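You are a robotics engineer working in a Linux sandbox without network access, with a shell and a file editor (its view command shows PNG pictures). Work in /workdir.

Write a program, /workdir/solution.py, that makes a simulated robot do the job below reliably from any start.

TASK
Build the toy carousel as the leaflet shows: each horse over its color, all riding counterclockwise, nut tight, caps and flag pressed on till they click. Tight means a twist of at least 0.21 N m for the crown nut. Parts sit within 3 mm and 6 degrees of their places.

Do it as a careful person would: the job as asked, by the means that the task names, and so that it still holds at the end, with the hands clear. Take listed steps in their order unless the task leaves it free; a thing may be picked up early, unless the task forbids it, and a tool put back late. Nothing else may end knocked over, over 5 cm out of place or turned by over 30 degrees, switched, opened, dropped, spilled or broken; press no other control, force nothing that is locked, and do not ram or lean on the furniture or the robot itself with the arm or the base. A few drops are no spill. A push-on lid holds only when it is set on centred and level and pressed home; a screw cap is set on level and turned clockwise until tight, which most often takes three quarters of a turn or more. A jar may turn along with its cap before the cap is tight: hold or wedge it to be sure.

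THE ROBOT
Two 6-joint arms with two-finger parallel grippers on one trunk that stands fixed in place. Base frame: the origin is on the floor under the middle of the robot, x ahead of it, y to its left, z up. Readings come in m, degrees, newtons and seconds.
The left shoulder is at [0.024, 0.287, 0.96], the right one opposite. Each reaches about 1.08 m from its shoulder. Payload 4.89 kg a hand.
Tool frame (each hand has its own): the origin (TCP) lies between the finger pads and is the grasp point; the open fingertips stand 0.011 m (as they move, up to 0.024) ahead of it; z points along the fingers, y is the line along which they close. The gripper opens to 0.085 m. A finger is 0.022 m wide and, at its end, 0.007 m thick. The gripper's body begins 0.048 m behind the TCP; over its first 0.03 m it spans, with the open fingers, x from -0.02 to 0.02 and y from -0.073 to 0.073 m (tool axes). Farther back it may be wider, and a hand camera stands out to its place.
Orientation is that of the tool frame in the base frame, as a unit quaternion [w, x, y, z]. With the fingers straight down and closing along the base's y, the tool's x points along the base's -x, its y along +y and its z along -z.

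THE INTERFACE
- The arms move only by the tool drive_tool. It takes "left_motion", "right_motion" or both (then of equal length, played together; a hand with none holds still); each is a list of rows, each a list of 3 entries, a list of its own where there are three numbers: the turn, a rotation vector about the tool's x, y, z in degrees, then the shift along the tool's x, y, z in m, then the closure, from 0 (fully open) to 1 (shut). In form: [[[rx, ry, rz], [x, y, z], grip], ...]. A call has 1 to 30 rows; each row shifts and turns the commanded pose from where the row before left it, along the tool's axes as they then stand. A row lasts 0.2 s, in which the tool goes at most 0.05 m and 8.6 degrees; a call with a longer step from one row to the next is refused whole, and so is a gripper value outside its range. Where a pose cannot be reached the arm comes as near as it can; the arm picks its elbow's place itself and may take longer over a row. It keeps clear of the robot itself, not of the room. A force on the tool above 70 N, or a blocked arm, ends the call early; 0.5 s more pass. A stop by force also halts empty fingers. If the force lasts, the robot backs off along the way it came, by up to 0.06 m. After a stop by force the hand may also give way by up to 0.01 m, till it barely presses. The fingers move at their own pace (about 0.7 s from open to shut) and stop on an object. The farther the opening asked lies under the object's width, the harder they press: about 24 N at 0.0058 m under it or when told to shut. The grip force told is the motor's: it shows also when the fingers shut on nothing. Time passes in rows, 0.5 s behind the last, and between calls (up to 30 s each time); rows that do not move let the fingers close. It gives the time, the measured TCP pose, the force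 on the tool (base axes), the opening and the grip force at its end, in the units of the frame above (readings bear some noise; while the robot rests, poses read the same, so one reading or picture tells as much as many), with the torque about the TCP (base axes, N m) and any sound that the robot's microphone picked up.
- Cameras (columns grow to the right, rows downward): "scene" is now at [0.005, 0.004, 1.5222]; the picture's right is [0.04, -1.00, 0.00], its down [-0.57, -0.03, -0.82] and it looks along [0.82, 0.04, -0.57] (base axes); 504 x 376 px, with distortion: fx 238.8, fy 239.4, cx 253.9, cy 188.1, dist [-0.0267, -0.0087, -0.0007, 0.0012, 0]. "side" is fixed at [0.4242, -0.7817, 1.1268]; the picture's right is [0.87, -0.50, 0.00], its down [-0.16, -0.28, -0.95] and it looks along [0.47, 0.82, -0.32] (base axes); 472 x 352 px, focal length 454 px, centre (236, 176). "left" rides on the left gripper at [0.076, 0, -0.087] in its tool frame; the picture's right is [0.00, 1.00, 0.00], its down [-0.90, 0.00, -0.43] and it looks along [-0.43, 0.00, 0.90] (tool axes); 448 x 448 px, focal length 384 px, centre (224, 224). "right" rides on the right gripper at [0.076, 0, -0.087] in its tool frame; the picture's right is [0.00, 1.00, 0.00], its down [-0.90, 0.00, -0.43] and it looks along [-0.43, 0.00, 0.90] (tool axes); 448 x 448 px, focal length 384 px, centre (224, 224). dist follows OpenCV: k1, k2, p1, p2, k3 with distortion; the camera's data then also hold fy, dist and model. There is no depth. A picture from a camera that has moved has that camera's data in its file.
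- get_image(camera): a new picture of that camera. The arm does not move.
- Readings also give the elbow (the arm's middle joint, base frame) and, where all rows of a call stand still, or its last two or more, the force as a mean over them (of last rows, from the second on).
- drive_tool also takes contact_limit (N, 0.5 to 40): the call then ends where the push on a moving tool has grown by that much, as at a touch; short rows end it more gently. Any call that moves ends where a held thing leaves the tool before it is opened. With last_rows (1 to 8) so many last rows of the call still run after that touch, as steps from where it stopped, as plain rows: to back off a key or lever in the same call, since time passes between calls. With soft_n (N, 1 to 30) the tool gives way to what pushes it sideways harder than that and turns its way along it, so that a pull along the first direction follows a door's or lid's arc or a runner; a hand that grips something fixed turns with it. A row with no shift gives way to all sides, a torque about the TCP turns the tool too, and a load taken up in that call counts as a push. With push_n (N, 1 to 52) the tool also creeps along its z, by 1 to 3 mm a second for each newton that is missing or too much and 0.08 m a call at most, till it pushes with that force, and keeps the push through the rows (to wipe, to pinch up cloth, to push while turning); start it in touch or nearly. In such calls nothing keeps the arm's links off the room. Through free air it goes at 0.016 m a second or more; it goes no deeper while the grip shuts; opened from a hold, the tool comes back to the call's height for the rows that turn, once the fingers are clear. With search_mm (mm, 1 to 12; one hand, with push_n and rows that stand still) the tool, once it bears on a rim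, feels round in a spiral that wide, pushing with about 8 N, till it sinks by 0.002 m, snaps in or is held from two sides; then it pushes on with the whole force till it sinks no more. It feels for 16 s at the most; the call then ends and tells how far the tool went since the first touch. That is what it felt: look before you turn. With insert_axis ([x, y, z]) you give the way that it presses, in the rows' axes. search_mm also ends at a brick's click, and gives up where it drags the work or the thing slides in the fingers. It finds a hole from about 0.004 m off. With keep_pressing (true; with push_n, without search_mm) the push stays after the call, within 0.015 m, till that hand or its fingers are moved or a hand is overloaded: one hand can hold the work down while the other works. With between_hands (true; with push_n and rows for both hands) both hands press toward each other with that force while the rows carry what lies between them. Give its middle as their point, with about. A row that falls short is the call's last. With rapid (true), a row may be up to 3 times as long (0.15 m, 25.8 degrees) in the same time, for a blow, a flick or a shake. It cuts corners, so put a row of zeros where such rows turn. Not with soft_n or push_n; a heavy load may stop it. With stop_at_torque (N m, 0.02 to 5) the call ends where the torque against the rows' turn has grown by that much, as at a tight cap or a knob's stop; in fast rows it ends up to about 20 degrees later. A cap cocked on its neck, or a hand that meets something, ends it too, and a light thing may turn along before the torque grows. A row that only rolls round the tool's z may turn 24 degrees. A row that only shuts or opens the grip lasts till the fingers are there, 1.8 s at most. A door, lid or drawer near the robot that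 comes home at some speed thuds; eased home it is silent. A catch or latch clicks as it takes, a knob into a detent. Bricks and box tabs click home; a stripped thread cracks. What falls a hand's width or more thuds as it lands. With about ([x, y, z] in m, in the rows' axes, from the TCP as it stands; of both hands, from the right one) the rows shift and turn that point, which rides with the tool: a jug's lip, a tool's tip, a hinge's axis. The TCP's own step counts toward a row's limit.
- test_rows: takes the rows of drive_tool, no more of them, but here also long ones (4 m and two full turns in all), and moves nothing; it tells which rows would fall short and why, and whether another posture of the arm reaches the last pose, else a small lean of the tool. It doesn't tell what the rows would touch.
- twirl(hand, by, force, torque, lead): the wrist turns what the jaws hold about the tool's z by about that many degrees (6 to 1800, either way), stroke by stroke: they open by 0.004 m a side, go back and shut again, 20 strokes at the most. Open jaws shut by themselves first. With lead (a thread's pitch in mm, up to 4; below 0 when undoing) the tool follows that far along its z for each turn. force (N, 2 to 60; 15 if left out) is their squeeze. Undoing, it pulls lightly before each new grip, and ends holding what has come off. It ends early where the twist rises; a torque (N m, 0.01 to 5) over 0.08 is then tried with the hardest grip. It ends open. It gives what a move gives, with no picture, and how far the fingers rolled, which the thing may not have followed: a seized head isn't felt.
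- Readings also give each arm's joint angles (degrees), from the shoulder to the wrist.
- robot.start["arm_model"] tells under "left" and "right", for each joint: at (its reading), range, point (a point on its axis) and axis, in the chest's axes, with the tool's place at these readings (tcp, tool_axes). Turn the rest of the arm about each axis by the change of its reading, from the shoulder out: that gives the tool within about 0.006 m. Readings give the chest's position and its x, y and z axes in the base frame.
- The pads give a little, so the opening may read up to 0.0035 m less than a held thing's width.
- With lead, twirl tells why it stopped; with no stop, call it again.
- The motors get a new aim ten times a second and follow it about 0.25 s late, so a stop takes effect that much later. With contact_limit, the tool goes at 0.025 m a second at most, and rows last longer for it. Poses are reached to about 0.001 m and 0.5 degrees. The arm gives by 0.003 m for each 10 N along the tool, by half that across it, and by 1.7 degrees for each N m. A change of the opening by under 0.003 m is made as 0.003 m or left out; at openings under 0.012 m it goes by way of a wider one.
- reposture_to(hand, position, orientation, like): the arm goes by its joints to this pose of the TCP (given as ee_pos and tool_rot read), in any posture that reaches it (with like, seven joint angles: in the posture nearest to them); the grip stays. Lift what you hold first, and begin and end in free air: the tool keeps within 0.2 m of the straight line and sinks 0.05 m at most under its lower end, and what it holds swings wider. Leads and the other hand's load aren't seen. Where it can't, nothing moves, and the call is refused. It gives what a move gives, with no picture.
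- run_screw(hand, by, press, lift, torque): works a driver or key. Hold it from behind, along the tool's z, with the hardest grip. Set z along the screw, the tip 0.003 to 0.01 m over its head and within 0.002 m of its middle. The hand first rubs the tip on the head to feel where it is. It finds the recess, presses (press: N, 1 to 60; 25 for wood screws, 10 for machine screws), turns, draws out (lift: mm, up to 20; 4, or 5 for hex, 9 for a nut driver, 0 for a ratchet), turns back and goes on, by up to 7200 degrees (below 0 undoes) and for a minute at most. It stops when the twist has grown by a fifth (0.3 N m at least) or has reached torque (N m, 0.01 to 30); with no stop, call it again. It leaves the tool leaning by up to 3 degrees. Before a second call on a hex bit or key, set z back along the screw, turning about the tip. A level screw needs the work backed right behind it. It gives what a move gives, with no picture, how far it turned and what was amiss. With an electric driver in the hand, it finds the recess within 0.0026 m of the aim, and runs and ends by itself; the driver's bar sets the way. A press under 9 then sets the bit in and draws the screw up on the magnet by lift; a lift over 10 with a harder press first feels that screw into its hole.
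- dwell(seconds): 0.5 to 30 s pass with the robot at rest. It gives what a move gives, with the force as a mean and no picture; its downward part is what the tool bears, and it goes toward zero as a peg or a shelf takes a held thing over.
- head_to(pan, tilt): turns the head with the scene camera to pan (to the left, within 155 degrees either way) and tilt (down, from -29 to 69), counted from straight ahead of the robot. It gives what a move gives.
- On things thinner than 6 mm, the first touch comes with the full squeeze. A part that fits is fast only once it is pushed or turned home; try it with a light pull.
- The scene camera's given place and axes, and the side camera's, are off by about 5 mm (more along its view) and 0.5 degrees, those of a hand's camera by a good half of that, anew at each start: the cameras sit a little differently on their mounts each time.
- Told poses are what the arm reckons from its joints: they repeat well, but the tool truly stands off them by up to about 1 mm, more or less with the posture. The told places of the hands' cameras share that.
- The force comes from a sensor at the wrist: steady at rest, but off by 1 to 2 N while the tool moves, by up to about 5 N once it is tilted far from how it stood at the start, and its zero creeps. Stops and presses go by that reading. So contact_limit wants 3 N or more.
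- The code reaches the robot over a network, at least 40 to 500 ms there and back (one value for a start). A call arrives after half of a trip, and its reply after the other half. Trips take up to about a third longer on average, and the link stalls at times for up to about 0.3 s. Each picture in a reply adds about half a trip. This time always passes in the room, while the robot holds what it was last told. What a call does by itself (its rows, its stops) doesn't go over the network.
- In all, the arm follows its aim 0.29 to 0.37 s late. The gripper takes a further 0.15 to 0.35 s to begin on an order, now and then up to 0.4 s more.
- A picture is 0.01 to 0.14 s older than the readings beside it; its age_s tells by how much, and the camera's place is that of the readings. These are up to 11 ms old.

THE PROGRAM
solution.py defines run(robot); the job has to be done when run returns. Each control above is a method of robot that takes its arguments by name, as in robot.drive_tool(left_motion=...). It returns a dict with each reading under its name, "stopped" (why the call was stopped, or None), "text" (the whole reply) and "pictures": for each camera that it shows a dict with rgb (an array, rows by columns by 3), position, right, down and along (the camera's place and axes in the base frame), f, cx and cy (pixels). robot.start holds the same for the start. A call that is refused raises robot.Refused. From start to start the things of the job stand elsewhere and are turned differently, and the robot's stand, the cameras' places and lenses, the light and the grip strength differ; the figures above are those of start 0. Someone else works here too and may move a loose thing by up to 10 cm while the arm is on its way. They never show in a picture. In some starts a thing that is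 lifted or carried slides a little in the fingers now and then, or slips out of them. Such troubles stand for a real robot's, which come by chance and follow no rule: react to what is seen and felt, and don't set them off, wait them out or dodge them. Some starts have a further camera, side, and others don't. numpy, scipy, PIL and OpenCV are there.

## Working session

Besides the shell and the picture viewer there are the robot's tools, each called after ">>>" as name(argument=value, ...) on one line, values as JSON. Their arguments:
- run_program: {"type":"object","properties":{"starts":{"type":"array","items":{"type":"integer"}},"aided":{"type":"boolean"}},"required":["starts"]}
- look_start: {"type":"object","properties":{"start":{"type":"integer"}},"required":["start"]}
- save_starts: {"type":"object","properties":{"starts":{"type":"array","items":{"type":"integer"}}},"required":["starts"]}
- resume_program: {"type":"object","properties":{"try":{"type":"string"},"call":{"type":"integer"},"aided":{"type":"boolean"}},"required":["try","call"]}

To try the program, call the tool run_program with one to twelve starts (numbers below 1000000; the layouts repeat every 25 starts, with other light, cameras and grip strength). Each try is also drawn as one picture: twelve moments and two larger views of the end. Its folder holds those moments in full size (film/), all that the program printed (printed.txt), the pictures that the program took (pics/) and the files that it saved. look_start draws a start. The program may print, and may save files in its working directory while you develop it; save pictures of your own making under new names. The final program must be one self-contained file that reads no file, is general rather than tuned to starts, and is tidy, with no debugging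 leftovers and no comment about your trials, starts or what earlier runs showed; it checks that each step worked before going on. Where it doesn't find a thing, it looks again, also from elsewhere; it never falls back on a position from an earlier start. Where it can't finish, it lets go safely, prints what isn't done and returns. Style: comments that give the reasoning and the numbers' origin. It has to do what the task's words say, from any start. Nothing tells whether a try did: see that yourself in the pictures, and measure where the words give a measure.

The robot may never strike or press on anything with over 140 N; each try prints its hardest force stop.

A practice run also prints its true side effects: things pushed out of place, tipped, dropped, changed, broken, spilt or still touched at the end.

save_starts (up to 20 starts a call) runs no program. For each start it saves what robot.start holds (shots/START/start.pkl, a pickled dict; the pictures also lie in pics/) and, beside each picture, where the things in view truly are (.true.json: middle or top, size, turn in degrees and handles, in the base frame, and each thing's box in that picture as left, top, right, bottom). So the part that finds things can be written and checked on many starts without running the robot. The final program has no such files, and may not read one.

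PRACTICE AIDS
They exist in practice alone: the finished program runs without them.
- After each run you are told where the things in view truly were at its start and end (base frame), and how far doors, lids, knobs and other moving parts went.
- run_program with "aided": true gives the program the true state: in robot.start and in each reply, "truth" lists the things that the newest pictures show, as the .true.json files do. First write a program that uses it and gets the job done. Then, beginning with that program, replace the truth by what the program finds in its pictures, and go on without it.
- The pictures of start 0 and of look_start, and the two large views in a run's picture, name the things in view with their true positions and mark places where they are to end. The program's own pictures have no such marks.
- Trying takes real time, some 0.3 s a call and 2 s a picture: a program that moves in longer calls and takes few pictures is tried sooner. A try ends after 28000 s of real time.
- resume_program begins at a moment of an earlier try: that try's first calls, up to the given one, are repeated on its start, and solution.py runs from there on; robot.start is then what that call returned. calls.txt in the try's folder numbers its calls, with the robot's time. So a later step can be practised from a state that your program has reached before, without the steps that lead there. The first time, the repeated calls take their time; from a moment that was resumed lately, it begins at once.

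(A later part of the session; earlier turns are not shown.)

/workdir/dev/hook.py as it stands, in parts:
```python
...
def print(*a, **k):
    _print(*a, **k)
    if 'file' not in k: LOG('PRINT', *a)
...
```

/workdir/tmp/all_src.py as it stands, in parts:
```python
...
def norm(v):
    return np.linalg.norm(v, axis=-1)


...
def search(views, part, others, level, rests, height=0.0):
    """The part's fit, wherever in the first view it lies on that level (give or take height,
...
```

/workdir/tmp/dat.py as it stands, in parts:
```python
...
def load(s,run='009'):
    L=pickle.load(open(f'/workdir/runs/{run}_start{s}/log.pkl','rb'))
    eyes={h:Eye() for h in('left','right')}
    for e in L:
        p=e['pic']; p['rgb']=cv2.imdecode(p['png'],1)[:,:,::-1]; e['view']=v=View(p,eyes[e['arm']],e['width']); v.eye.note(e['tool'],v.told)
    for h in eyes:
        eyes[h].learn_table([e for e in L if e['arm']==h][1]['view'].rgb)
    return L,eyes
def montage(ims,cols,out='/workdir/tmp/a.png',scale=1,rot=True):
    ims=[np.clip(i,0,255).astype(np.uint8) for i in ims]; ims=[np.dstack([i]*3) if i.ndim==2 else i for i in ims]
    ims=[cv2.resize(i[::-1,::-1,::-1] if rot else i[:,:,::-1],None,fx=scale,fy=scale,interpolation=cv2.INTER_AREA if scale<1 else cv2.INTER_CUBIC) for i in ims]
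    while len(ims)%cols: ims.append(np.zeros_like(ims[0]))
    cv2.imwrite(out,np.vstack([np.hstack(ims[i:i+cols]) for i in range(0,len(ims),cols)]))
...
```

>>> run_program(starts=[77,78,79,80,81,82,83,84,85,86,87,88])

```text
start 77: the program ran to its end; ended at 1202 s after 471 calls; force stops 0; side effects: none; picture: runs/025_start77/film.png
truly, at the start (base frame, m): carousel deck middle [0.848, 0.044, 0.843], turned 0.0 degrees; center column middle [0.651, 0.036, 0.792], turned 39.0 degrees; horse pole middle [0.928, -0.14, 0.799], turned 179.0 degrees; carousel horse middle [0.704, -0.144, 0.772], turned -106.0 degrees; horse pole middle [0.927, -0.188, 0.799], turned 179.0 degrees; carousel horse middle [0.808, -0.132, 0.772], turned -96.0 degrees; horse pole middle [0.926, -0.236, 0.799], turned 179.0 degrees; carousel horse middle [0.738, -0.263, 0.772], turned 76.0 degrees; horse pole middle [0.925, -0.284, 0.799], turned 179.0 degrees; carousel horse middle [0.803, -0.35, 0.772], turned -81.0 degrees; horse pole middle [0.924, -0.332, 0.799], turned 179.0 degrees; carousel horse middle [0.864, -0.293, 0.772], turned 69.0 degrees; striped canopy middle [0.827, 0.373, 0.768], turned 115.0 degrees; pole cap middle [0.652, -0.055, 0.748], turned -124.0 degrees; pole cap middle [0.636, -0.338, 0.748], turned -84.0 degrees; pole cap middle [0.989, -0.095, 0.748], turned 178.0 degrees
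truly, at the end (base frame, m): carousel deck middle [0.846, 0.046, 0.843], turned 1.0 degrees; center column middle [0.846, 0.046, 0.822], turned 34.0 degrees; horse pole middle [0.887, 0.105, 0.804], turned -173.0 degrees; carousel horse middle [0.849, -0.026, 0.816], turned 2.0 degrees; horse pole middle [0.778, 0.022, 0.804], turned -150.0 degrees; carousel horse middle [0.916, 0.025, 0.816], turned 74.0 degrees; horse pole middle [0.802, 0.102, 0.804], turned -112.0 degrees; carousel horse middle [0.888, 0.106, 0.816], turned 146.0 degrees; horse pole middle [0.848, -0.026, 0.804], turned -149.0 degrees; carousel horse middle [0.801, 0.101, 0.817], turned -141.0 degrees; horse pole middle [0.915, 0.025, 0.804], turned -167.0 degrees; carousel horse middle [0.779, 0.022, 0.816], turned -70.0 degrees; striped canopy middle [0.846, 0.045, 0.892], turned 86.0 degrees; pole cap middle [0.887, 0.105, 0.857], turned -144.0 degrees; pole cap middle [0.8, 0.101, 0.858], turned -105.0 degrees; pole cap middle [0.915, 0.025, 0.857], turned 4.0 degrees

start 78: the program ran to its end; ended at 1224 s after 488 calls; force stops 0; side effects: none; picture: runs/025_start78/film.png
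truly, at the start (base frame, m): carousel deck middle [0.807, 0.089, 0.843], turned -76.0 degrees; center column middle [0.693, 0.315, 0.792], turned -60.0 degrees; horse pole middle [0.937, -0.101, 0.799], turned 168.0 degrees; carousel horse middle [0.633, -0.065, 0.772], turned -65.0 degrees; horse pole middle [0.927, -0.148, 0.799], turned 168.0 degrees; carousel horse middle [0.745, -0.098, 0.772], turned -62.0 degrees; horse pole middle [0.916, -0.195, 0.799], turned 168.0 degrees; carousel horse middle [0.778, -0.188, 0.772], turned 130.0 degrees; horse pole middle [0.906, -0.241, 0.799], turned 168.0 degrees; carousel horse middle [0.823, -0.304, 0.772], turned -101.0 degrees; horse pole middle [0.896, -0.288, 0.799], turned 168.0 degrees; carousel horse middle [0.838, -0.201, 0.772], turned 93.0 degrees; striped canopy middle [0.856, 0.355, 0.768], turned -175.0 degrees; pole cap middle [0.596, 0.014, 0.748], turned -162.0 degrees; pole cap middle [0.665, -0.281, 0.748], turned 1.0 degrees; pole cap middle [0.604, 0.075, 0.748], turned 20.0 degrees
truly, at the end (base frame, m): carousel deck middle [0.806, 0.089, 0.843], turned -77.0 degrees; center column middle [0.806, 0.089, 0.822], turned -71.0 degrees; horse pole middle [0.737, 0.073, 0.804], turned -139.0 degrees; carousel horse middle [0.737, 0.072, 0.816], turned -75.0 degrees; horse pole middle [0.768, 0.151, 0.804], turned -130.0 degrees; carousel horse middle [0.801, 0.018, 0.816], turned -6.0 degrees; horse pole middle [0.801, 0.018, 0.804], turned -176.0 degrees; carousel horse middle [0.874, 0.062, 0.816], turned 67.0 degrees; horse pole middle [0.853, 0.144, 0.804], turned 176.0 degrees; carousel horse middle [0.853, 0.144, 0.816], turned 140.0 degrees; horse pole middle [0.873, 0.062, 0.804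], turned -173.0 degrees; carousel horse middle [0.767, 0.15, 0.817], turned -149.0 degrees; striped canopy middle [0.807, 0.089, 0.892], turned 158.0 degrees; pole cap middle [0.853, 0.145, 0.857], turned -45.0 degrees; pole cap middle [0.737, 0.072, 0.857], turned 36.0 degrees; pole cap middle [0.873, 0.062, 0.857], turned 60.0 degrees
Trouble: the green horse slipped out of the fingers

start 79: the program ran to its end; ended at 1524 s after 582 calls; force stops 0; side effects: none; picture: runs/025_start79/film.png
truly, at the start (base frame, m): carousel deck middle [0.843, -0.028, 0.843], turned -110.0 degrees; center column middle [0.672, 0.182, 0.792], turned -110.0 degrees; horse pole middle [0.892, -0.226, 0.799], turned -178.0 degrees; carousel horse middle [0.759, -0.3, 0.772], turned -110.0 degrees; horse pole middle [0.894, -0.273, 0.799], turned -178.0 degrees; carousel horse middle [0.82, -0.234, 0.772], turned -60.0 degrees; horse pole middle [0.895, -0.321, 0.799], turned -178.0 degrees; carousel horse middle [0.683, -0.303, 0.772], turned 132.0 degrees; horse pole middle [0.897, -0.369, 0.799], turned -178.0 degrees; carousel horse middle [0.814, -0.479, 0.772], turned -82.0 degrees; horse pole middle [0.899, -0.417, 0.799], turned -178.0 degrees; carousel horse middle [0.957, -0.25, 0.772], turned 78.0 degrees; striped canopy middle [0.852, 0.266, 0.768], turned 158.0 degrees; pole cap middle [0.743, -0.391, 0.748], turned -71.0 degrees; pole cap middle [0.674, -0.384, 0.748], turned 112.0 degrees; pole cap middle [0.68, -0.204, 0.748], turned 75.0 degrees
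truly, at the end (base frame, m): carousel deck middle [0.843, -0.028, 0.843], turned -110.0 degrees; center column middle [0.842, -0.028, 0.822], turned -117.0 degrees; horse pole middle [0.912, -0.008, 0.804], turned -102.0 degrees; carousel horse middle [0.775, -0.004, 0.816], turned -110.0 degrees; horse pole middle [0.883, -0.087, 0.804], turned -176.0 degrees; carousel horse middle [0.799, -0.085, 0.816], turned -37.0 degrees; horse pole middle [0.844, 0.044, 0.804], turned -121.0 degrees; carousel horse middle [0.884, -0.087, 0.816], turned 34.0 degrees; horse pole middle [0.799, -0.085, 0.804], turned -179.0 degrees; carousel horse middle [0.911, -0.008, 0.816], turned 106.0 degrees; horse pole middle [0.775, -0.004, 0.804], turned -150.0 degrees; carousel horse middle [0.844, 0.044, 0.816], turned 179.0 degrees; striped canopy middle [0.843, -0.028, 0.892], turned 132.0 degrees; pole cap middle [0.884, -0.087, 0.857], turned 14.0 degrees; pole cap middle [0.844, 0.044, 0.857], turned 112.0 degrees; pole cap middle [0.775, -0.004, 0.857], turned -70.0 degrees
Trouble: the fingers missed the cap
Trouble: the cap slipped out of the fingers

start 80: the program ran to its end; ended at 1244 s after 453 calls; force stops 0; side effects: none; picture: runs/025_start80/film.png
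truly, at the start (base frame, m): carousel deck middle [0.824, -0.011, 0.843], turned 4.0 degrees; center column middle [0.645, 0.341, 0.792], turned 3.0 degrees; horse pole middle [0.957, -0.212, 0.799], turned -179.0 degrees; carousel horse middle [0.789, -0.236, 0.772], turned -109.0 degrees; horse pole middle [0.957, -0.26, 0.799], turned -179.0 degrees; carousel horse middle [0.904, -0.214, 0.772], turned -97.0 degrees; horse pole middle [0.958, -0.308, 0.799], turned -179.0 degrees; carousel horse middle [0.693, -0.231, 0.772], turned 112.0 degrees; horse pole middle [0.959, -0.356, 0.799], turned -179.0 degrees; carousel horse middle [0.722, -0.357, 0.772], turned -58.0 degrees; horse pole middle [0.96, -0.404, 0.799], turned -179.0 degrees; carousel horse middle [0.825, -0.342, 0.772], turned 74.0 degrees; striped canopy middle [0.835, 0.32, 0.768], turned -3.0 degrees; pole cap middle [0.67, -0.447, 0.748], turned -132.0 degrees; pole cap middle [0.677, -0.109, 0.748], turned 85.0 degrees; pole cap middle [0.65, -0.348, 0.748], turned -110.0 degrees
truly, at the end (base frame, m): carousel deck middle [0.823, -0.011, 0.843], turned 4.0 degrees; center column middle [0.823, -0.01, 0.822], turned -33.0 degrees; horse pole middle [0.893, -0.028, 0.804], turned -146.0 degrees; carousel horse middle [0.829, -0.082, 0.816], turned 4.0 degrees; horse pole middle [0.861, 0.05, 0.804], turned -142.0 degrees; carousel horse middle [0.894, -0.028, 0.816], turned 75.0 degrees; horse pole middle [0.828, -0.083, 0.804], turned -146.0 degrees; carousel horse middle [0.861, 0.051, 0.816], turned 148.0 degrees; horse pole middle [0.777, 0.044, 0.804], turned -150.0 degrees; carousel horse middle [0.777, 0.044, 0.816], turned -140.0 degrees; horse pole middle [0.757, -0.038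, 0.804], turned -148.0 degrees; carousel horse middle [0.757, -0.039, 0.816], turned -69.0 degrees; striped canopy middle [0.823, -0.011, 0.892], turned -30.0 degrees; pole cap middle [0.757, -0.038, 0.857], turned -140.0 degrees; pole cap middle [0.777, 0.044, 0.857], turned 55.0 degrees; pole cap middle [0.828, -0.083, 0.857], turned -49.0 degrees

start 81: the program ran to its end; ended at 1353 s after 474 calls; force stops 0; side effects: none; picture: runs/025_start81/film.png
truly, at the start (base frame, m): carousel deck middle [0.834, -0.021, 0.843], turned -86.0 degrees; center column middle [0.665, 0.03, 0.792], turned -110.0 degrees; horse pole middle [0.911, -0.21, 0.799], turned 175.0 degrees; carousel horse middle [0.759, -0.239, 0.772], turned -125.0 degrees; horse pole middle [0.907, -0.258, 0.799], turned 175.0 degrees; carousel horse middle [0.835, -0.207, 0.772], turned -85.0 degrees; horse pole middle [0.902, -0.306, 0.799], turned 175.0 degrees; carousel horse middle [0.629, -0.267, 0.772], turned 95.0 degrees; horse pole middle [0.897, -0.354, 0.799], turned 175.0 degrees; carousel horse middle [0.817, -0.418, 0.772], turned -116.0 degrees; horse pole middle [0.893, -0.401, 0.799], turned 175.0 degrees; carousel horse middle [0.831, -0.324, 0.772], turned 97.0 degrees; striped canopy middle [0.848, 0.259, 0.768], turned -97.0 degrees; pole cap middle [0.685, -0.344, 0.748], turned 129.0 degrees; pole cap middle [0.625, -0.181, 0.748], turned -87.0 degrees; pole cap middle [1.102, -0.22, 0.748], turned -130.0 degrees
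truly, at the end (base frame, m): carousel deck middle [0.832, -0.021, 0.843], turned -86.0 degrees; center column middle [0.831, -0.021, 0.822], turned -116.0 degrees; horse pole middle [0.76, -0.026, 0.804], turned -167.0 degrees; carousel horse middle [0.76, -0.026, 0.816], turned -86.0 degrees; horse pole middle [0.805, 0.046, 0.804], turned -129.0 degrees; carousel horse middle [0.814, -0.091, 0.816], turned -15.0 degrees; horse pole middle [0.814, -0.091, 0.804], turned -164.0 degrees; carousel horse middle [0.893, -0.059, 0.816], turned 58.0 degrees; horse pole middle [0.887, 0.025, 0.804], turned 170.0 degrees; carousel horse middle [0.887, 0.025, 0.816], turned 130.0 degrees; horse pole middle [0.893, -0.059, 0.804], turned -172.0 degrees; carousel horse middle [0.805, 0.046, 0.816], turned -158.0 degrees; striped canopy middle [0.832, -0.021, 0.892], turned -126.0 degrees; pole cap middle [0.805, 0.046, 0.857], turned 61.0 degrees; pole cap middle [0.887, 0.026, 0.857], turned -10.0 degrees; pole cap middle [0.76, -0.026, 0.857], turned -180.0 degrees

start 82: the program ran to its end; ended at 1234 s after 469 calls; force stops 0; side effects: none; picture: runs/025_start82/film.png
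truly, at the start (base frame, m): carousel deck middle [0.85, 0.014, 0.843], turned -78.0 degrees; center column middle [0.716, 0.188, 0.792], turned 111.0 degrees; horse pole middle [0.91, -0.206, 0.799], turned -150.0 degrees; carousel horse middle [0.705, -0.254, 0.772], turned -95.0 degrees; horse pole middle [0.934, -0.247, 0.799], turned -150.0 degrees; carousel horse middle [0.821, -0.196, 0.772], turned -64.0 degrees; horse pole middle [0.957, -0.289, 0.799], turned -150.0 degrees; carousel horse middle [0.761, -0.397, 0.772], turned 126.0 degrees; horse pole middle [0.981, -0.331, 0.799], turned -150.0 degrees; carousel horse middle [0.854, -0.415, 0.772], turned -85.0 degrees; horse pole middle [1.005, -0.373, 0.799], turned -150.0 degrees; carousel horse middle [0.77, -0.273, 0.772], turned 88.0 degrees; striped canopy middle [0.791, 0.36, 0.768], turned 166.0 degrees; pole cap middle [0.638, -0.345, 0.748], turned 79.0 degrees; pole cap middle [0.689, -0.184, 0.748], turned -67.0 degrees; pole cap middle [0.962, -0.439, 0.748], turned 41.0 degrees
truly, at the end (base frame, m): carousel deck middle [0.851, -0.049, 0.843], turned -77.0 degrees; center column middle [0.851, -0.048, 0.822], turned 88.0 degrees; horse pole middle [0.918, -0.076, 0.804], turned -143.0 degrees; carousel horse middle [0.781, -0.066, 0.816], turned -77.0 degrees; horse pole middle [0.898, 0.007, 0.804], turned -140.0 degrees; carousel horse middle [0.846, -0.12, 0.816], turned -5.0 degrees; horse pole middle [0.845, -0.12, 0.804], turned -136.0 degrees; carousel horse middle [0.918, -0.075, 0.816], turned 67.0 degrees; horse pole middle [0.813, 0.013, 0.804], turned -137.0 degrees; carousel horse middle [0.897, 0.007, 0.817], turned 140.0 degrees; horse pole middle [0.781, -0.066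, 0.804], turned -137.0 degrees; carousel horse middle [0.814, 0.012, 0.816], turned -149.0 degrees; striped canopy middle [0.851, -0.049, 0.892], turned 115.0 degrees; pole cap middle [0.781, -0.066, 0.857], turned 53.0 degrees; pole cap middle [0.813, 0.013, 0.857], turned -110.0 degrees; pole cap middle [0.918, -0.076, 0.857], turned 73.0 degrees

start 83: the program ran to its end; ended at 1315 s after 494 calls; force stops 0; side effects: none; picture: runs/025_start83/film.png
truly, at the start (base frame, m): carousel deck middle [0.814, 0.079, 0.843], turned 84.0 degrees; center column middle [0.629, 0.143, 0.792], turned 96.0 degrees; horse pole middle [0.895, -0.137, 0.799], turned -178.0 degrees; carousel horse middle [0.638, -0.1, 0.772], turned -113.0 degrees; horse pole middle [0.896, -0.185, 0.799], turned -178.0 degrees; carousel horse middle [0.777, -0.136, 0.772], turned -68.0 degrees; horse pole middle [0.898, -0.233, 0.799], turned -178.0 degrees; carousel horse middle [0.656, -0.254, 0.772], turned 66.0 degrees; horse pole middle [0.899, -0.281, 0.799], turned -178.0 degrees; carousel horse middle [0.729, -0.284, 0.772], turned -80.0 degrees; horse pole middle [0.901, -0.329, 0.799], turned -178.0 degrees; carousel horse middle [0.833, -0.248, 0.772], turned 111.0 degrees; striped canopy middle [0.871, 0.356, 0.768], turned 168.0 degrees; pole cap middle [0.606, -0.356, 0.748], turned 19.0 degrees; pole cap middle [0.932, -0.088, 0.748], turned -163.0 degrees; pole cap middle [0.713, -0.186, 0.748], turned -90.0 degrees
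truly, at the end (base frame, m): carousel deck middle [0.814, 0.08, 0.843], turned 84.0 degrees; center column middle [0.814, 0.079, 0.822], turned 87.0 degrees; horse pole middle [0.752, 0.043, 0.804], turned -169.0 degrees; carousel horse middle [0.886, 0.073, 0.816], turned 82.0 degrees; horse pole middle [0.76, 0.127, 0.804], turned -163.0 degrees; carousel horse middle [0.843, 0.146, 0.816], turned 155.0 degrees; horse pole middle [0.83, 0.009, 0.804], turned -148.0 degrees; carousel horse middle [0.76, 0.127, 0.816], turned -134.0 degrees; horse pole middle [0.843, 0.146, 0.804], turned -165.0 degrees; carousel horse middle [0.752, 0.043, 0.816], turned -58.0 degrees; horse pole middle [0.886, 0.073, 0.804], turned -158.0 degrees; carousel horse middle [0.83, 0.009, 0.816], turned 12.0 degrees; striped canopy middle [0.814, 0.079, 0.892], turned 146.0 degrees; pole cap middle [0.752, 0.043, 0.857], turned 23.0 degrees; pole cap middle [0.843, 0.146, 0.857], turned 63.0 degrees; pole cap middle [0.886, 0.073, 0.857], turned 126.0 degrees
Trouble: the white horse slipped out of the fingers
Trouble: the canopy slipped out of the fingers

start 84: the program ran to its end; ended at 1365 s after 486 calls; force stops 0; side effects: none; picture: runs/025_start84/film.png
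truly, at the start (base frame, m): carousel deck middle [0.817, 0.058, 0.843], turned -94.0 degrees; center column middle [0.643, 0.138, 0.792], turned -165.0 degrees; horse pole middle [0.92, -0.171, 0.799], turned 171.0 degrees; carousel horse middle [0.78, -0.202, 0.772], turned -89.0 degrees; horse pole middle [0.913, -0.219, 0.799], turned 171.0 degrees; carousel horse middle [0.826, -0.112, 0.772], turned -83.0 degrees; horse pole middle [0.905, -0.266, 0.799], turned 171.0 degrees; carousel horse middle [0.685, -0.322, 0.772], turned 113.0 degrees; horse pole middle [0.898, -0.313, 0.799], turned 171.0 degrees; carousel horse middle [0.77, -0.315, 0.772], turned -98.0 degrees; horse pole middle [0.89, -0.361, 0.799], turned 171.0 degrees; carousel horse middle [0.73, -0.221, 0.772], turned 94.0 degrees; striped canopy middle [0.859, 0.307, 0.768], turned -176.0 degrees; pole cap middle [1.058, -0.2, 0.748], turned 48.0 degrees; pole cap middle [0.828, -0.321, 0.748], turned 140.0 degrees; pole cap middle [0.82, -0.359, 0.748], turned 103.0 degrees
truly, at the end (base frame, m): carousel deck middle [0.816, 0.059, 0.843], turned -94.0 degrees; center column middle [0.816, 0.06, 0.822], turned -176.0 degrees; horse pole middle [0.744, 0.063, 0.804], turned -154.0 degrees; carousel horse middle [0.744, 0.063, 0.816], turned -93.0 degrees; horse pole middle [0.79, -0.008, 0.804], turned 178.0 degrees; carousel horse middle [0.791, -0.008, 0.816], turned -21.0 degrees; horse pole middle [0.798, 0.129, 0.804], turned -138.0 degrees; carousel horse middle [0.872, 0.013, 0.816], turned 51.0 degrees; horse pole middle [0.872, 0.013, 0.804], turned -180.0 degrees; carousel horse middle [0.877, 0.099, 0.816], turned 122.0 degrees; horse pole middle [0.877, 0.098, 0.804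], turned -127.0 degrees; carousel horse middle [0.798, 0.129, 0.816], turned -165.0 degrees; striped canopy middle [0.816, 0.059, 0.892], turned 171.0 degrees; pole cap middle [0.744, 0.063, 0.857], turned 102.0 degrees; pole cap middle [0.798, 0.129, 0.857], turned 87.0 degrees; pole cap middle [0.79, -0.008, 0.857], turned 132.0 degrees

start 85: the program ran to its end; ended at 1100 s after 455 calls; force stops 0; side effects: none; picture: runs/025_start85/film.png
truly, at the start (base frame, m): carousel deck middle [0.814, 0.02, 0.843], turned -93.0 degrees; center column middle [0.688, 0.228, 0.792], turned -151.0 degrees; horse pole middle [0.92, -0.158, 0.799], turned -156.0 degrees; carousel horse middle [0.771, -0.201, 0.772], turned -111.0 degrees; horse pole middle [0.939, -0.202, 0.799], turned -156.0 degrees; carousel horse middle [0.84, -0.156, 0.772], turned -86.0 degrees; horse pole middle [0.959, -0.246, 0.799], turned -156.0 degrees; carousel horse middle [0.758, -0.305, 0.772], turned 83.0 degrees; horse pole middle [0.978, -0.289, 0.799], turned -156.0 degrees; carousel horse middle [0.717, -0.438, 0.772], turned -82.0 degrees; horse pole middle [0.998, -0.333, 0.799], turned -156.0 degrees; carousel horse middle [0.84, -0.249, 0.772], turned 88.0 degrees; striped canopy middle [0.848, 0.314, 0.768], turned -95.0 degrees; pole cap middle [0.631, -0.117, 0.748], turned -46.0 degrees; pole cap middle [0.72, -0.371, 0.748], turned 134.0 degrees; pole cap middle [0.948, -0.444, 0.748], turned -59.0 degrees
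truly, at the end (base frame, m): carousel deck middle [0.867, 0.092, 0.843], turned -92.0 degrees; center column middle [0.866, 0.092, 0.822], turned -150.0 degrees; horse pole middle [0.926, 0.133, 0.804], turned -175.0 degrees; carousel horse middle [0.795, 0.094, 0.816], turned -91.0 degrees; horse pole middle [0.924, 0.048, 0.804], turned -107.0 degrees; carousel horse middle [0.842, 0.024, 0.816], turned -19.0 degrees; horse pole middle [0.846, 0.162, 0.804], turned -142.0 degrees; carousel horse middle [0.924, 0.048, 0.816], turned 52.0 degrees; horse pole middle [0.842, 0.024, 0.804], turned -121.0 degrees; carousel horse middle [0.926, 0.134, 0.817], turned 125.0 degrees; horse pole middle [0.795, 0.094, 0.804], turned -92.0 degrees; carousel horse middle [0.846, 0.161, 0.816], turned -163.0 degrees; striped canopy middle [0.866, 0.092, 0.892], turned -101.0 degrees; pole cap middle [0.926, 0.134, 0.858], turned -51.0 degrees; pole cap middle [0.795, 0.094, 0.857], turned -159.0 degrees; pole cap middle [0.843, 0.024, 0.857], turned -23.0 degrees

start 86: the program ran to its end; ended at 1141 s after 451 calls; force stops 0; side effects: none; picture: runs/025_start86/film.png
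truly, at the start (base frame, m): carousel deck middle [0.807, -0.024, 0.843], turned -92.0 degrees; center column middle [0.631, 0.182, 0.792], turned -152.0 degrees; horse pole middle [0.994, -0.201, 0.799], turned 165.0 degrees; carousel horse middle [0.746, -0.236, 0.772], turned -88.0 degrees; horse pole middle [0.981, -0.247, 0.799], turned 165.0 degrees; carousel horse middle [0.87, -0.208, 0.772], turned -57.0 degrees; horse pole middle [0.968, -0.293, 0.799], turned 165.0 degrees; carousel horse middle [0.651, -0.307, 0.772], turned 81.0 degrees; horse pole middle [0.956, -0.34, 0.799], turned 165.0 degrees; carousel horse middle [0.746, -0.364, 0.772], turned -101.0 degrees; horse pole middle [0.943, -0.386, 0.799], turned 165.0 degrees; carousel horse middle [0.848, -0.335, 0.772], turned 52.0 degrees; striped canopy middle [0.819, 0.229, 0.768], turned -74.0 degrees; pole cap middle [0.65, -0.378, 0.748], turned -1.0 degrees; pole cap middle [0.998, -0.046, 0.748], turned -118.0 degrees; pole cap middle [0.646, -0.433, 0.748], turned 0.0 degrees
truly, at the end (base frame, m): carousel deck middle [0.805, -0.023, 0.843], turned -92.0 degrees; center column middle [0.804, -0.023, 0.822], turned -162.0 degrees; horse pole middle [0.733, -0.021, 0.804], turned 167.0 degrees; carousel horse middle [0.734, -0.021, 0.816], turned -92.0 degrees; horse pole middle [0.781, -0.091, 0.804], turned -180.0 degrees; carousel horse middle [0.781, -0.091, 0.816], turned -20.0 degrees; horse pole middle [0.785, 0.046, 0.804], turned -134.0 degrees; carousel horse middle [0.862, -0.067, 0.816], turned 52.0 degrees; horse pole middle [0.862, -0.067, 0.804], turned -178.0 degrees; carousel horse middle [0.865, 0.018, 0.816], turned 124.0 degrees; horse pole middle [0.865,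 0.017, 0.804], turned 175.0 degrees; carousel horse middle [0.785, 0.047, 0.816], turned -163.0 degrees; striped canopy middle [0.805, -0.024, 0.892], turned -117.0 degrees; pole cap middle [0.865, 0.018, 0.857], turned 72.0 degrees; pole cap middle [0.733, -0.021, 0.857], turned 150.0 degrees; pole cap middle [0.781, -0.091, 0.857], turned 18.0 degrees

start 87: the program ran to its end; ended at 1325 s after 510 calls; force stops 0; side effects: none; picture: runs/025_start87/film.png
truly, at the start (base frame, m): carousel deck middle [0.871, -0.097, 0.843], turned 178.0 degrees; center column middle [0.69, -0.099, 0.792], turned -116.0 degrees; horse pole middle [0.945, -0.248, 0.799], turned -170.0 degrees; carousel horse middle [0.813, -0.354, 0.772], turned -110.0 degrees; horse pole middle [0.953, -0.295, 0.799], turned -170.0 degrees; carousel horse middle [0.885, -0.265, 0.772], turned -81.0 degrees; horse pole middle [0.962, -0.343, 0.799], turned -170.0 degrees; carousel horse middle [0.754, -0.432, 0.772], turned 107.0 degrees; horse pole middle [0.97, -0.39, 0.799], turned -170.0 degrees; carousel horse middle [0.843, -0.488, 0.772], turned -74.0 degrees; horse pole middle [0.978, -0.437, 0.799], turned -170.0 degrees; carousel horse middle [0.896, -0.425, 0.772], turned 92.0 degrees; striped canopy middle [0.912, 0.176, 0.768], turned 13.0 degrees; pole cap middle [0.751, -0.317, 0.748], turned -89.0 degrees; pole cap middle [1.09, -0.162, 0.748], turned -78.0 degrees; pole cap middle [0.761, -0.517, 0.748], turned 93.0 degrees
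truly, at the end (base frame, m): carousel deck middle [0.87, -0.097, 0.843], turned 178.0 degrees; center column middle [0.869, -0.097, 0.822], turned -119.0 degrees; horse pole middle [0.939, -0.077, 0.804], turned -115.0 degrees; carousel horse middle [0.87, -0.024, 0.817], turned 177.0 degrees; horse pole middle [0.91, -0.156, 0.804], turned -176.0 degrees; carousel horse middle [0.803, -0.073, 0.816], turned -110.0 degrees; horse pole middle [0.871, -0.025, 0.804], turned -133.0 degrees; carousel horse middle [0.825, -0.154, 0.816], turned -38.0 degrees; horse pole middle [0.826, -0.154, 0.804], turned -142.0 degrees; carousel horse middle [0.91, -0.156, 0.816], turned 34.0 degrees; horse pole middle [0.802, -0.072, 0.804], turned -141.0 degrees; carousel horse middle [0.939, -0.076, 0.816], turned 106.0 degrees; striped canopy middle [0.87, -0.097, 0.892], turned -25.0 degrees; pole cap middle [0.91, -0.156, 0.857], turned -96.0 degrees; pole cap middle [0.802, -0.073, 0.857], turned -177.0 degrees; pole cap middle [0.939, -0.077, 0.857], turned 169.0 degrees
Trouble: the fingers missed the canopy
Trouble: stopped in row 4 (right hand): the held thing left the tool; the commanded pose is now the measured one

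start 88: the program ran to its end; ended at 1124 s after 470 calls; force stops 0; side effects: none; picture: runs/025_start88/film.png
truly, at the start (base frame, m): carousel deck middle [0.866, -0.039, 0.843], turned -79.0 degrees; center column middle [0.626, 0.004, 0.792], turned -152.0 degrees; horse pole middle [0.926, -0.264, 0.799], turned 176.0 degrees; carousel horse middle [0.634, -0.239, 0.772], turned -123.0 degrees; horse pole middle [0.923, -0.312, 0.799], turned 176.0 degrees; carousel horse middle [0.721, -0.275, 0.772], turned -59.0 degrees; horse pole middle [0.92, -0.36, 0.799], turned 176.0 degrees; carousel horse middle [0.777, -0.43, 0.772], turned 113.0 degrees; horse pole middle [0.917, -0.408, 0.799], turned 176.0 degrees; carousel horse middle [0.844, -0.468, 0.772], turned -74.0 degrees; horse pole middle [0.914, -0.456, 0.799], turned 176.0 degrees; carousel horse middle [0.777, -0.299, 0.772], turned 95.0 degrees; striped canopy middle [0.847, 0.267, 0.768], turned -177.0 degrees; pole cap middle [0.687, -0.134, 0.748], turned -128.0 degrees; pole cap middle [0.858, -0.403, 0.748], turned 47.0 degrees; pole cap middle [0.617, -0.386, 0.748], turned -62.0 degrees
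truly, at the end (base frame, m): carousel deck middle [0.851, -0.048, 0.843], turned -79.0 degrees; center column middle [0.852, -0.048, 0.822], turned -162.0 degrees; horse pole middle [0.917, -0.078, 0.804], turned -154.0 degrees; carousel horse middle [0.781, -0.063, 0.816], turned -78.0 degrees; horse pole middle [0.9, 0.005, 0.804], turned -162.0 degrees; carousel horse middle [0.844, -0.121, 0.816], turned -6.0 degrees; horse pole middle [0.844, -0.12, 0.804], turned -159.0 degrees; carousel horse middle [0.918, -0.078, 0.816], turned 66.0 degrees; horse pole middle [0.816, 0.014, 0.804], turned 178.0 degrees; carousel horse middle [0.9, 0.005, 0.816], turned 138.0 degrees; horse pole middle [0.781, -0.063, 0.804], turned -148.0 degrees; carousel horse middle [0.816, 0.014, 0.816], turned -150.0 degrees; striped canopy middle [0.852, -0.049, 0.892], turned 135.0 degrees; pole cap middle [0.844, -0.12, 0.857], turned -101.0 degrees; pole cap middle [0.9, 0.005, 0.857], turned 134.0 degrees; pole cap middle [0.917, -0.078, 0.857], turned -30.0 degrees
```

```bash
cd /workdir; md5sum solution.py final_v1.py; for d in runs/025_*; do echo "$d: $(cat $d/printed.txt | tr '\n' '|')"; done; ls runs/025_start77 runs/025_start77/film; ls runs/025_start77/pics | tail -6; tail -30 runs/025_start77/calls.txt
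```

```text
8a3f886c8cc4d55424c50aa09d9ac89d  solution.py
8a3f886c8cc4d55424c50aa09d9ac89d  final_v1.py
runs/025_start77: 
runs/025_start78: Trouble: the green horse slipped out of the fingers|
runs/025_start79: Trouble: the fingers missed the cap|Trouble: the cap slipped out of the fingers|
runs/025_start80: 
runs/025_start81: 
runs/025_start82: 
runs/025_start83: Trouble: the white horse slipped out of the fingers|Trouble: the canopy slipped out of the fingers|
runs/025_start84: 
runs/025_start85: 
runs/025_start86: 
runs/025_start87: Trouble: the fingers missed the canopy|Trouble: stopped in row 4 (right hand): the held thing left the tool; the commanded pose is now the measured one|
runs/025_start88: 
runs/025_start77:
calls.txt
film
film.png
pics
printed.txt
solution.py

runs/025_start77/film:
00_0s.png
01_47s.png
02_92s.png
03_139s.png
04_195s.png
05_278s.png
06_383s.png
07_531s.png
08_736s.png
09_865s.png
10_1071s.png
11_1202s.png
514_left.json
514_left.png
518_left.json
518_left.png
526_left.json
526_left.png
442 1138.4 s drive_tool
443 1139.6 s drive_tool
444 1141.4 s drive_tool
445 1146.1 s drive_tool
446 1147.4 s drive_tool
447 1152.2 s drive_tool
448 1152.3 s get_image
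449 1154.2 s drive_tool
450 1157.0 s drive_tool
451 1158.3 s drive_tool
452 1162.6 s drive_tool
453 1166.6 s drive_tool
454 1166.8 s get_image
455 1168.7 s drive_tool
456 1173.2 s drive_tool
457 1174.6 s drive_tool
458 1176.2 s drive_tool
459 1176.4 s get_image
460 1178.0 s drive_tool
461 1179.4 s drive_tool
462 1184.9 s drive_tool
463 1185.1 s get_image
464 1187.6 s drive_tool
465 1189.9 s drive_tool
466 1191.4 s drive_tool
467 1193.0 s drive_tool
468 1194.6 s drive_tool
469 1196.2 s drive_tool
470 1196.3 s get_image
471 1202.0 s drive_tool
```

View /workdir/runs/025_start83/film.png

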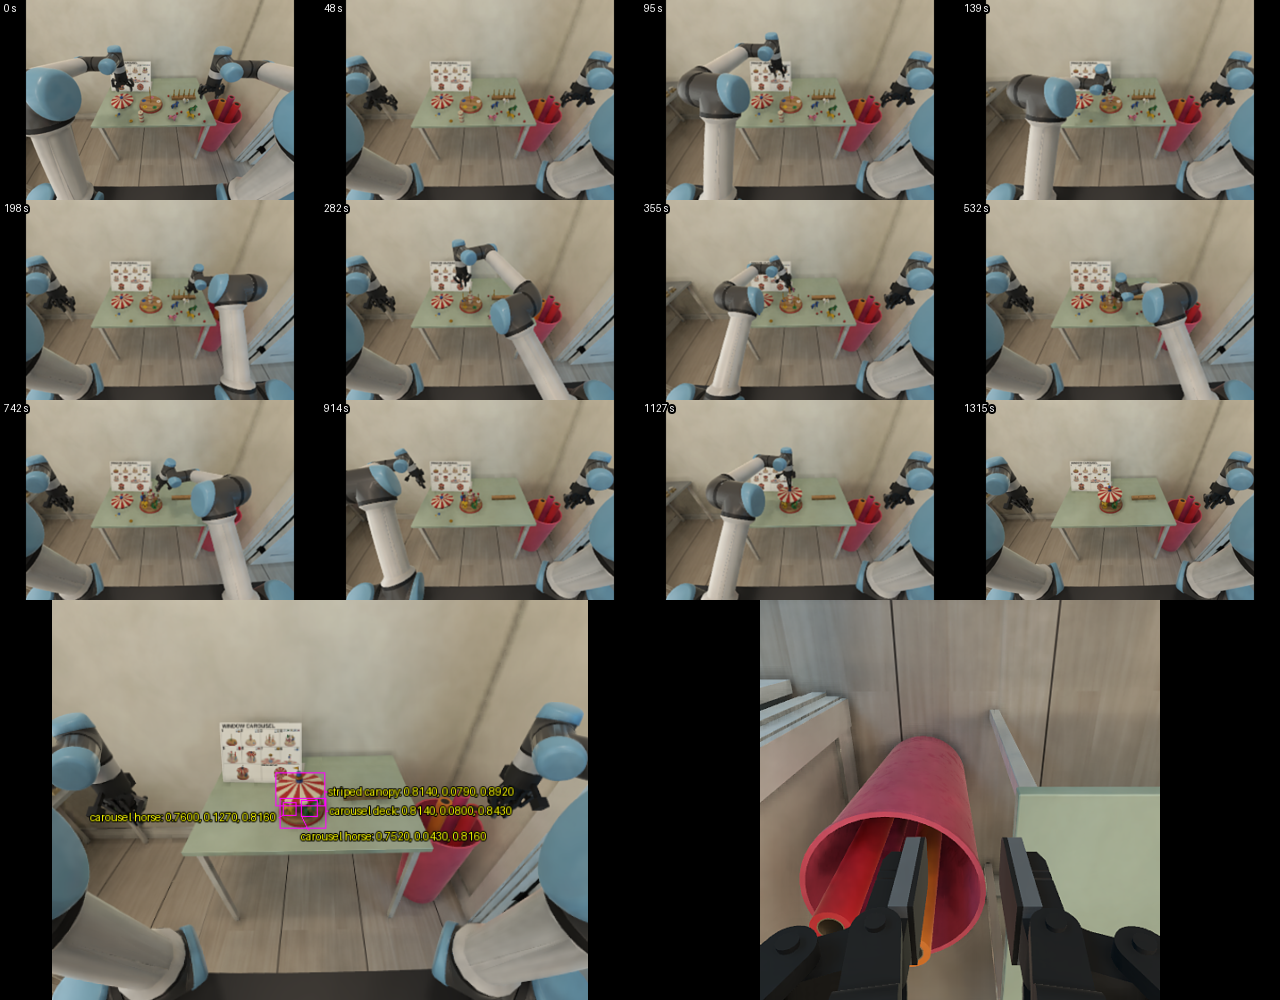

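```bash
cd /workdir/tmp; cat > ver.py <<'EOF'
"""python ver.py 025 : the last hand picture of each try (a.png), and the last one that shows the five caps (b.png)"""
from dat import *
import json,os,re
def pics(d):
    F=sorted((f for f in glob.glob(d+'/pics/*.png') if re.search('left|right',f)),key=lambda f:int(os.path.basename(f).split('_')[0]))
    return [(f,json.load(open(f[:-4]+'.json'))) for f in F]
A=[]
for d in sorted(glob.glob(f'/workdir/runs/{sys.argv[1]}_*')):
    P=pics(d); f,j=P[-1]
    if not A: print(j)
    im=cv2.imread(f)[::-1,::-1].copy(); cv2.putText(im,d.split('start')[1],(5,30),0,1,(0,0,0),2); A.append(im[:,:,::-1])
montage(A,4,rot=False,scale=0.8)
EOF
OMP_NUM_THREADS=1 python ver.py 025
```

```text
{'position': [0.7417, 0.042, 1.0864], 'right': [-0.0221, 0.9997, 0.0017], 'down': [0.8114, 0.0169, 0.5844], 'along': [0.5842, 0.0144, -0.8115], 'f': 384.2, 'cx': 224.0, 'cy': 224.0, 'age_s': 0.115}
```

View /workdir/tmp/a.png

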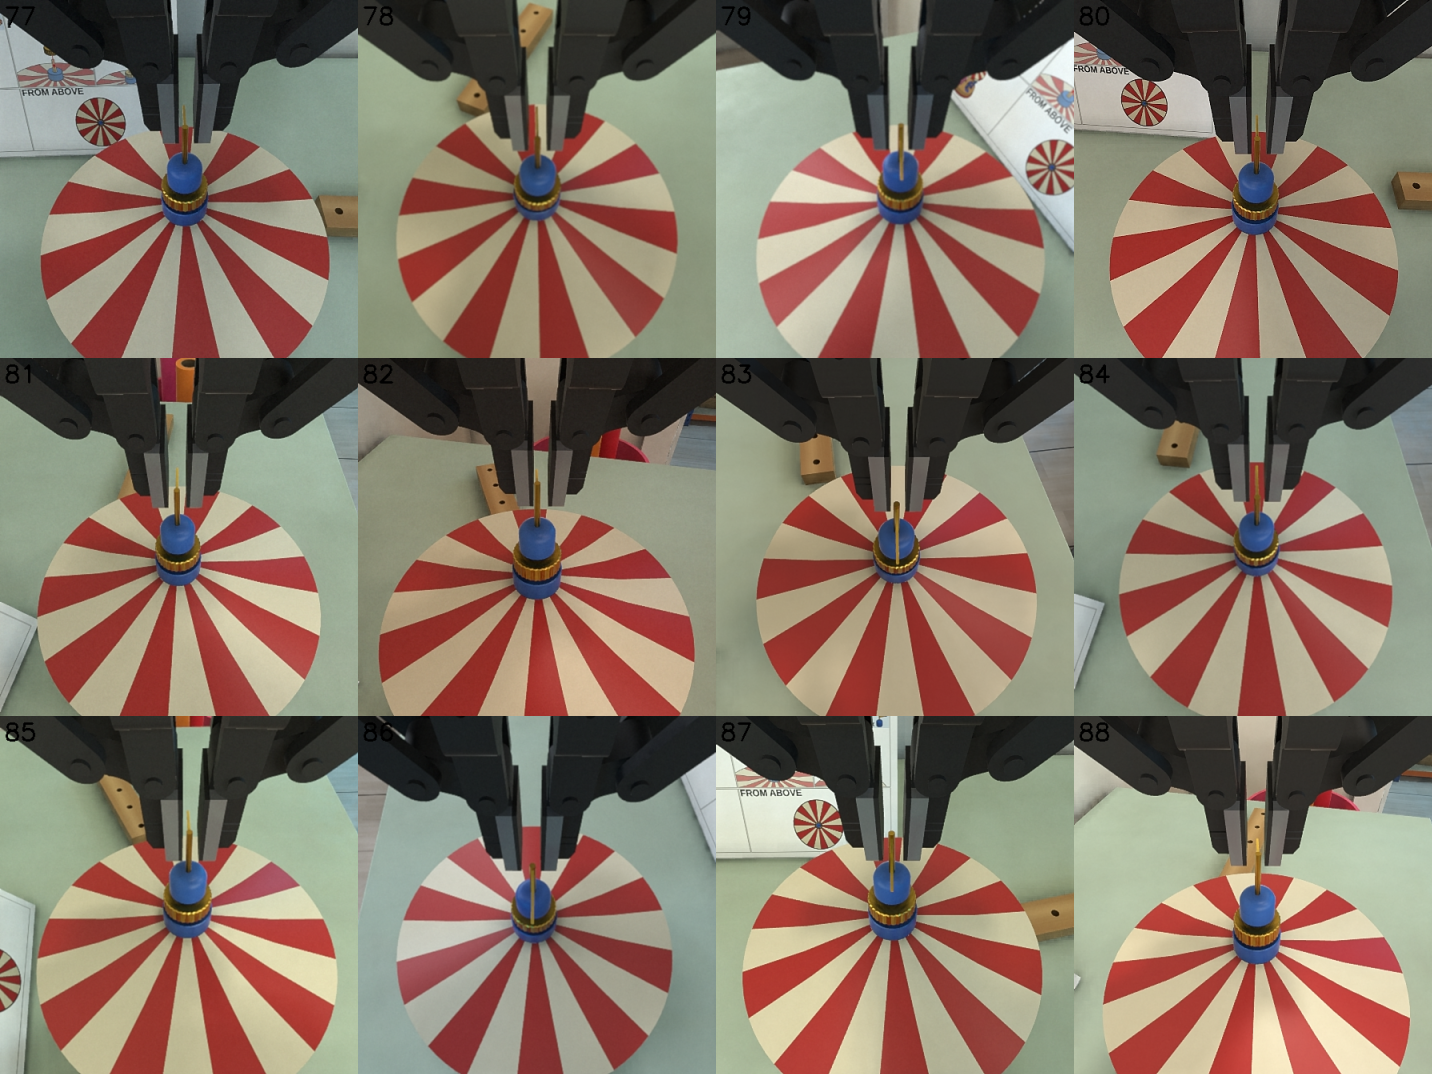

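```bash
cd /workdir/tmp; cat > ver2.py <<'EOF'
"""python ver2.py 025 : the last picture of each try that looks at the uncovered deck with open fingers"""
from dat import *
import json,os,re
def pics(d):
    F=sorted((f for f in glob.glob(d+'/pics/*.png') if re.search('left|right',f)),key=lambda f:int(os.path.basename(f).split('_')[0]))
    return [(f,json.load(open(f[:-4]+'.json'))) for f in F]
A=[]
for d in sorted(glob.glob(f'/workdir/runs/{sys.argv[1]}_*')):
    P=pics(d); j=P[-1][1]; p,a=np.array(j['position']),np.array(j['along']); c=p+a*(0.93-p[2])/a[2]
    best=None
    for f,j in P[30:]:
        p,a=np.array(j['position']),np.array(j['along']); q=p+a*(0.86-p[2])/a[2]; dist=norm(q-p)
        if norm((q-c)[:2])<0.03 and min(abs(dist-0.24-k) for k in (0,0.03,0.06))<0.004:
            im=cv2.imread(f); b,g,r=cv2.split(im.astype(float)); wood=((r>1.25*g)&(r<1.8*g)&(g>1.25*b)).mean()
            if wood>0.04: best=f
    im=cv2.imread(best)[::-1,::-1].copy() if best else np.zeros((448,448,3),np.uint8)
    cv2.putText(im,d.split('start')[1]+' '+os.path.basename(best or ''),(5,440),0,0.7,(0,0,0),2); A.append(im[:,:,::-1])
montage(A,4,rot=False,scale=0.9)
EOF
OMP_NUM_THREADS=1 python ver2.py 025; tail -14 ../runs/025_start87/calls.txt
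```

```text
497 1300.2 s drive_tool
498 1300.4 s get_image
499 1302.1 s drive_tool
500 1303.5 s drive_tool
501 1306.0 s drive_tool
502 1306.2 s get_image
503 1308.9 s drive_tool
504 1311.1 s drive_tool
505 1312.8 s drive_tool
506 1314.5 s drive_tool
507 1316.1 s drive_tool
508 1318.4 s drive_tool
509 1319.6 s drive_tool
510 1324.6 s drive_tool
```

View /workdir/tmp/a.png

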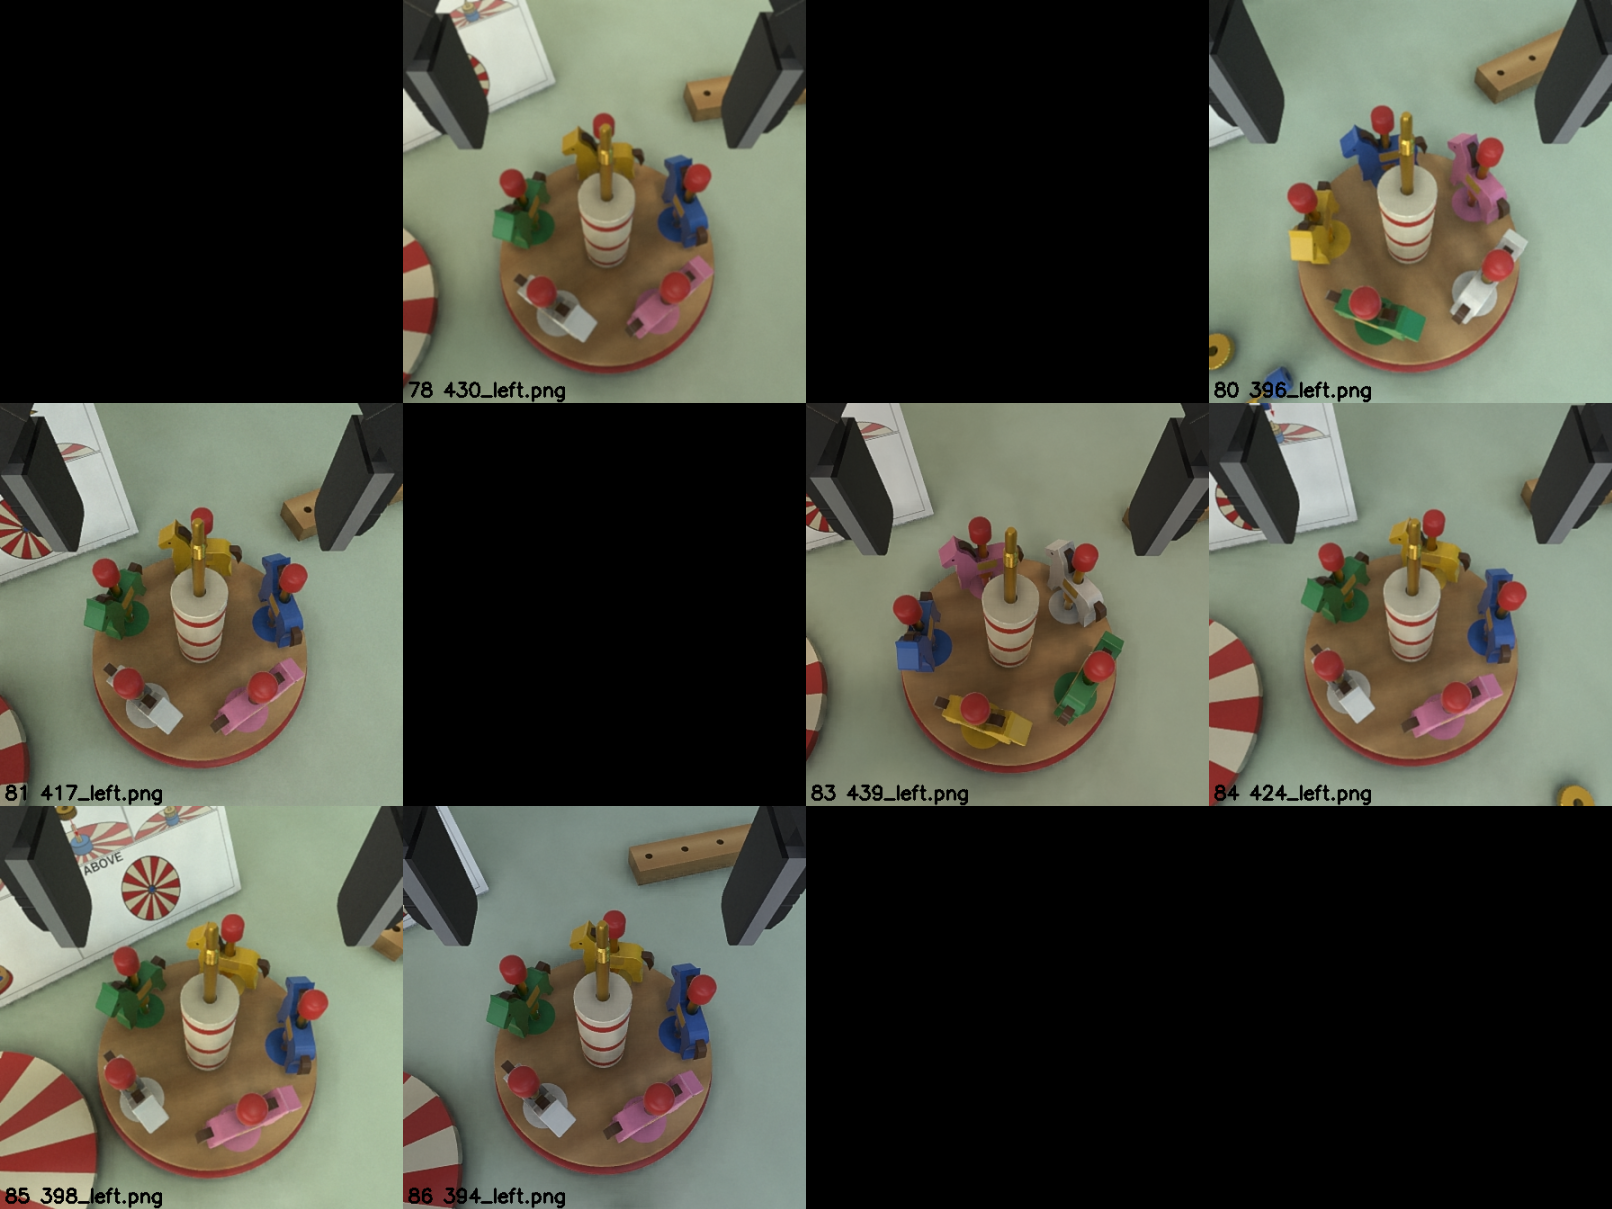

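```bash
cd /workdir/tmp; cat > ver2.py <<'EOF'
"""python ver2.py 025 [starts]: the last picture of each try that shows much of the uncovered deck"""
from dat import *
import os,re
A=[]
for d in sorted(glob.glob(f'/workdir/runs/{sys.argv[1]}_*')):
    if sys.argv[2:] and d.split('start')[1] not in sys.argv[2:]: continue
    F=sorted((f for f in glob.glob(d+'/pics/*.png') if re.search('left|right',f)),key=lambda f:-int(os.path.basename(f).split('_')[0]))
    for f in F:
        b,g,r=cv2.split(cv2.imread(f)[40:330,110:340].astype(float))
        if ((r>1.15*g)&(r<1.7*g)&(g>1.25*b)&(g<2.1*b)).mean()>0.17: break
    im=cv2.imread(f)[::-1,::-1].copy()
    cv2.putText(im,d.split('start')[1]+' '+os.path.basename(f),(5,440),0,0.7,(0,0,0),2); A.append(im[:,:,::-1])
if '87' in sys.argv[2:]:
    im=cv2.imread(sorted(glob.glob('/workdir/runs/025_start87/film/*'))[-1]); print(im.shape); h,w=im.shape[:2]
    A.append(cv2.resize(im[int(h*.36):int(h*.64),int(w*.47):int(w*.47+h*.28)],(448,448),interpolation=cv2.INTER_CUBIC)[:,:,::-1])
montage(A,3 if len(A)<7 else 4,rot=False,scale=0.9)
EOF
OMP_NUM_THREADS=1 python ver2.py 025 77 79 82 87 88
```

```text
(400, 640, 3)
```

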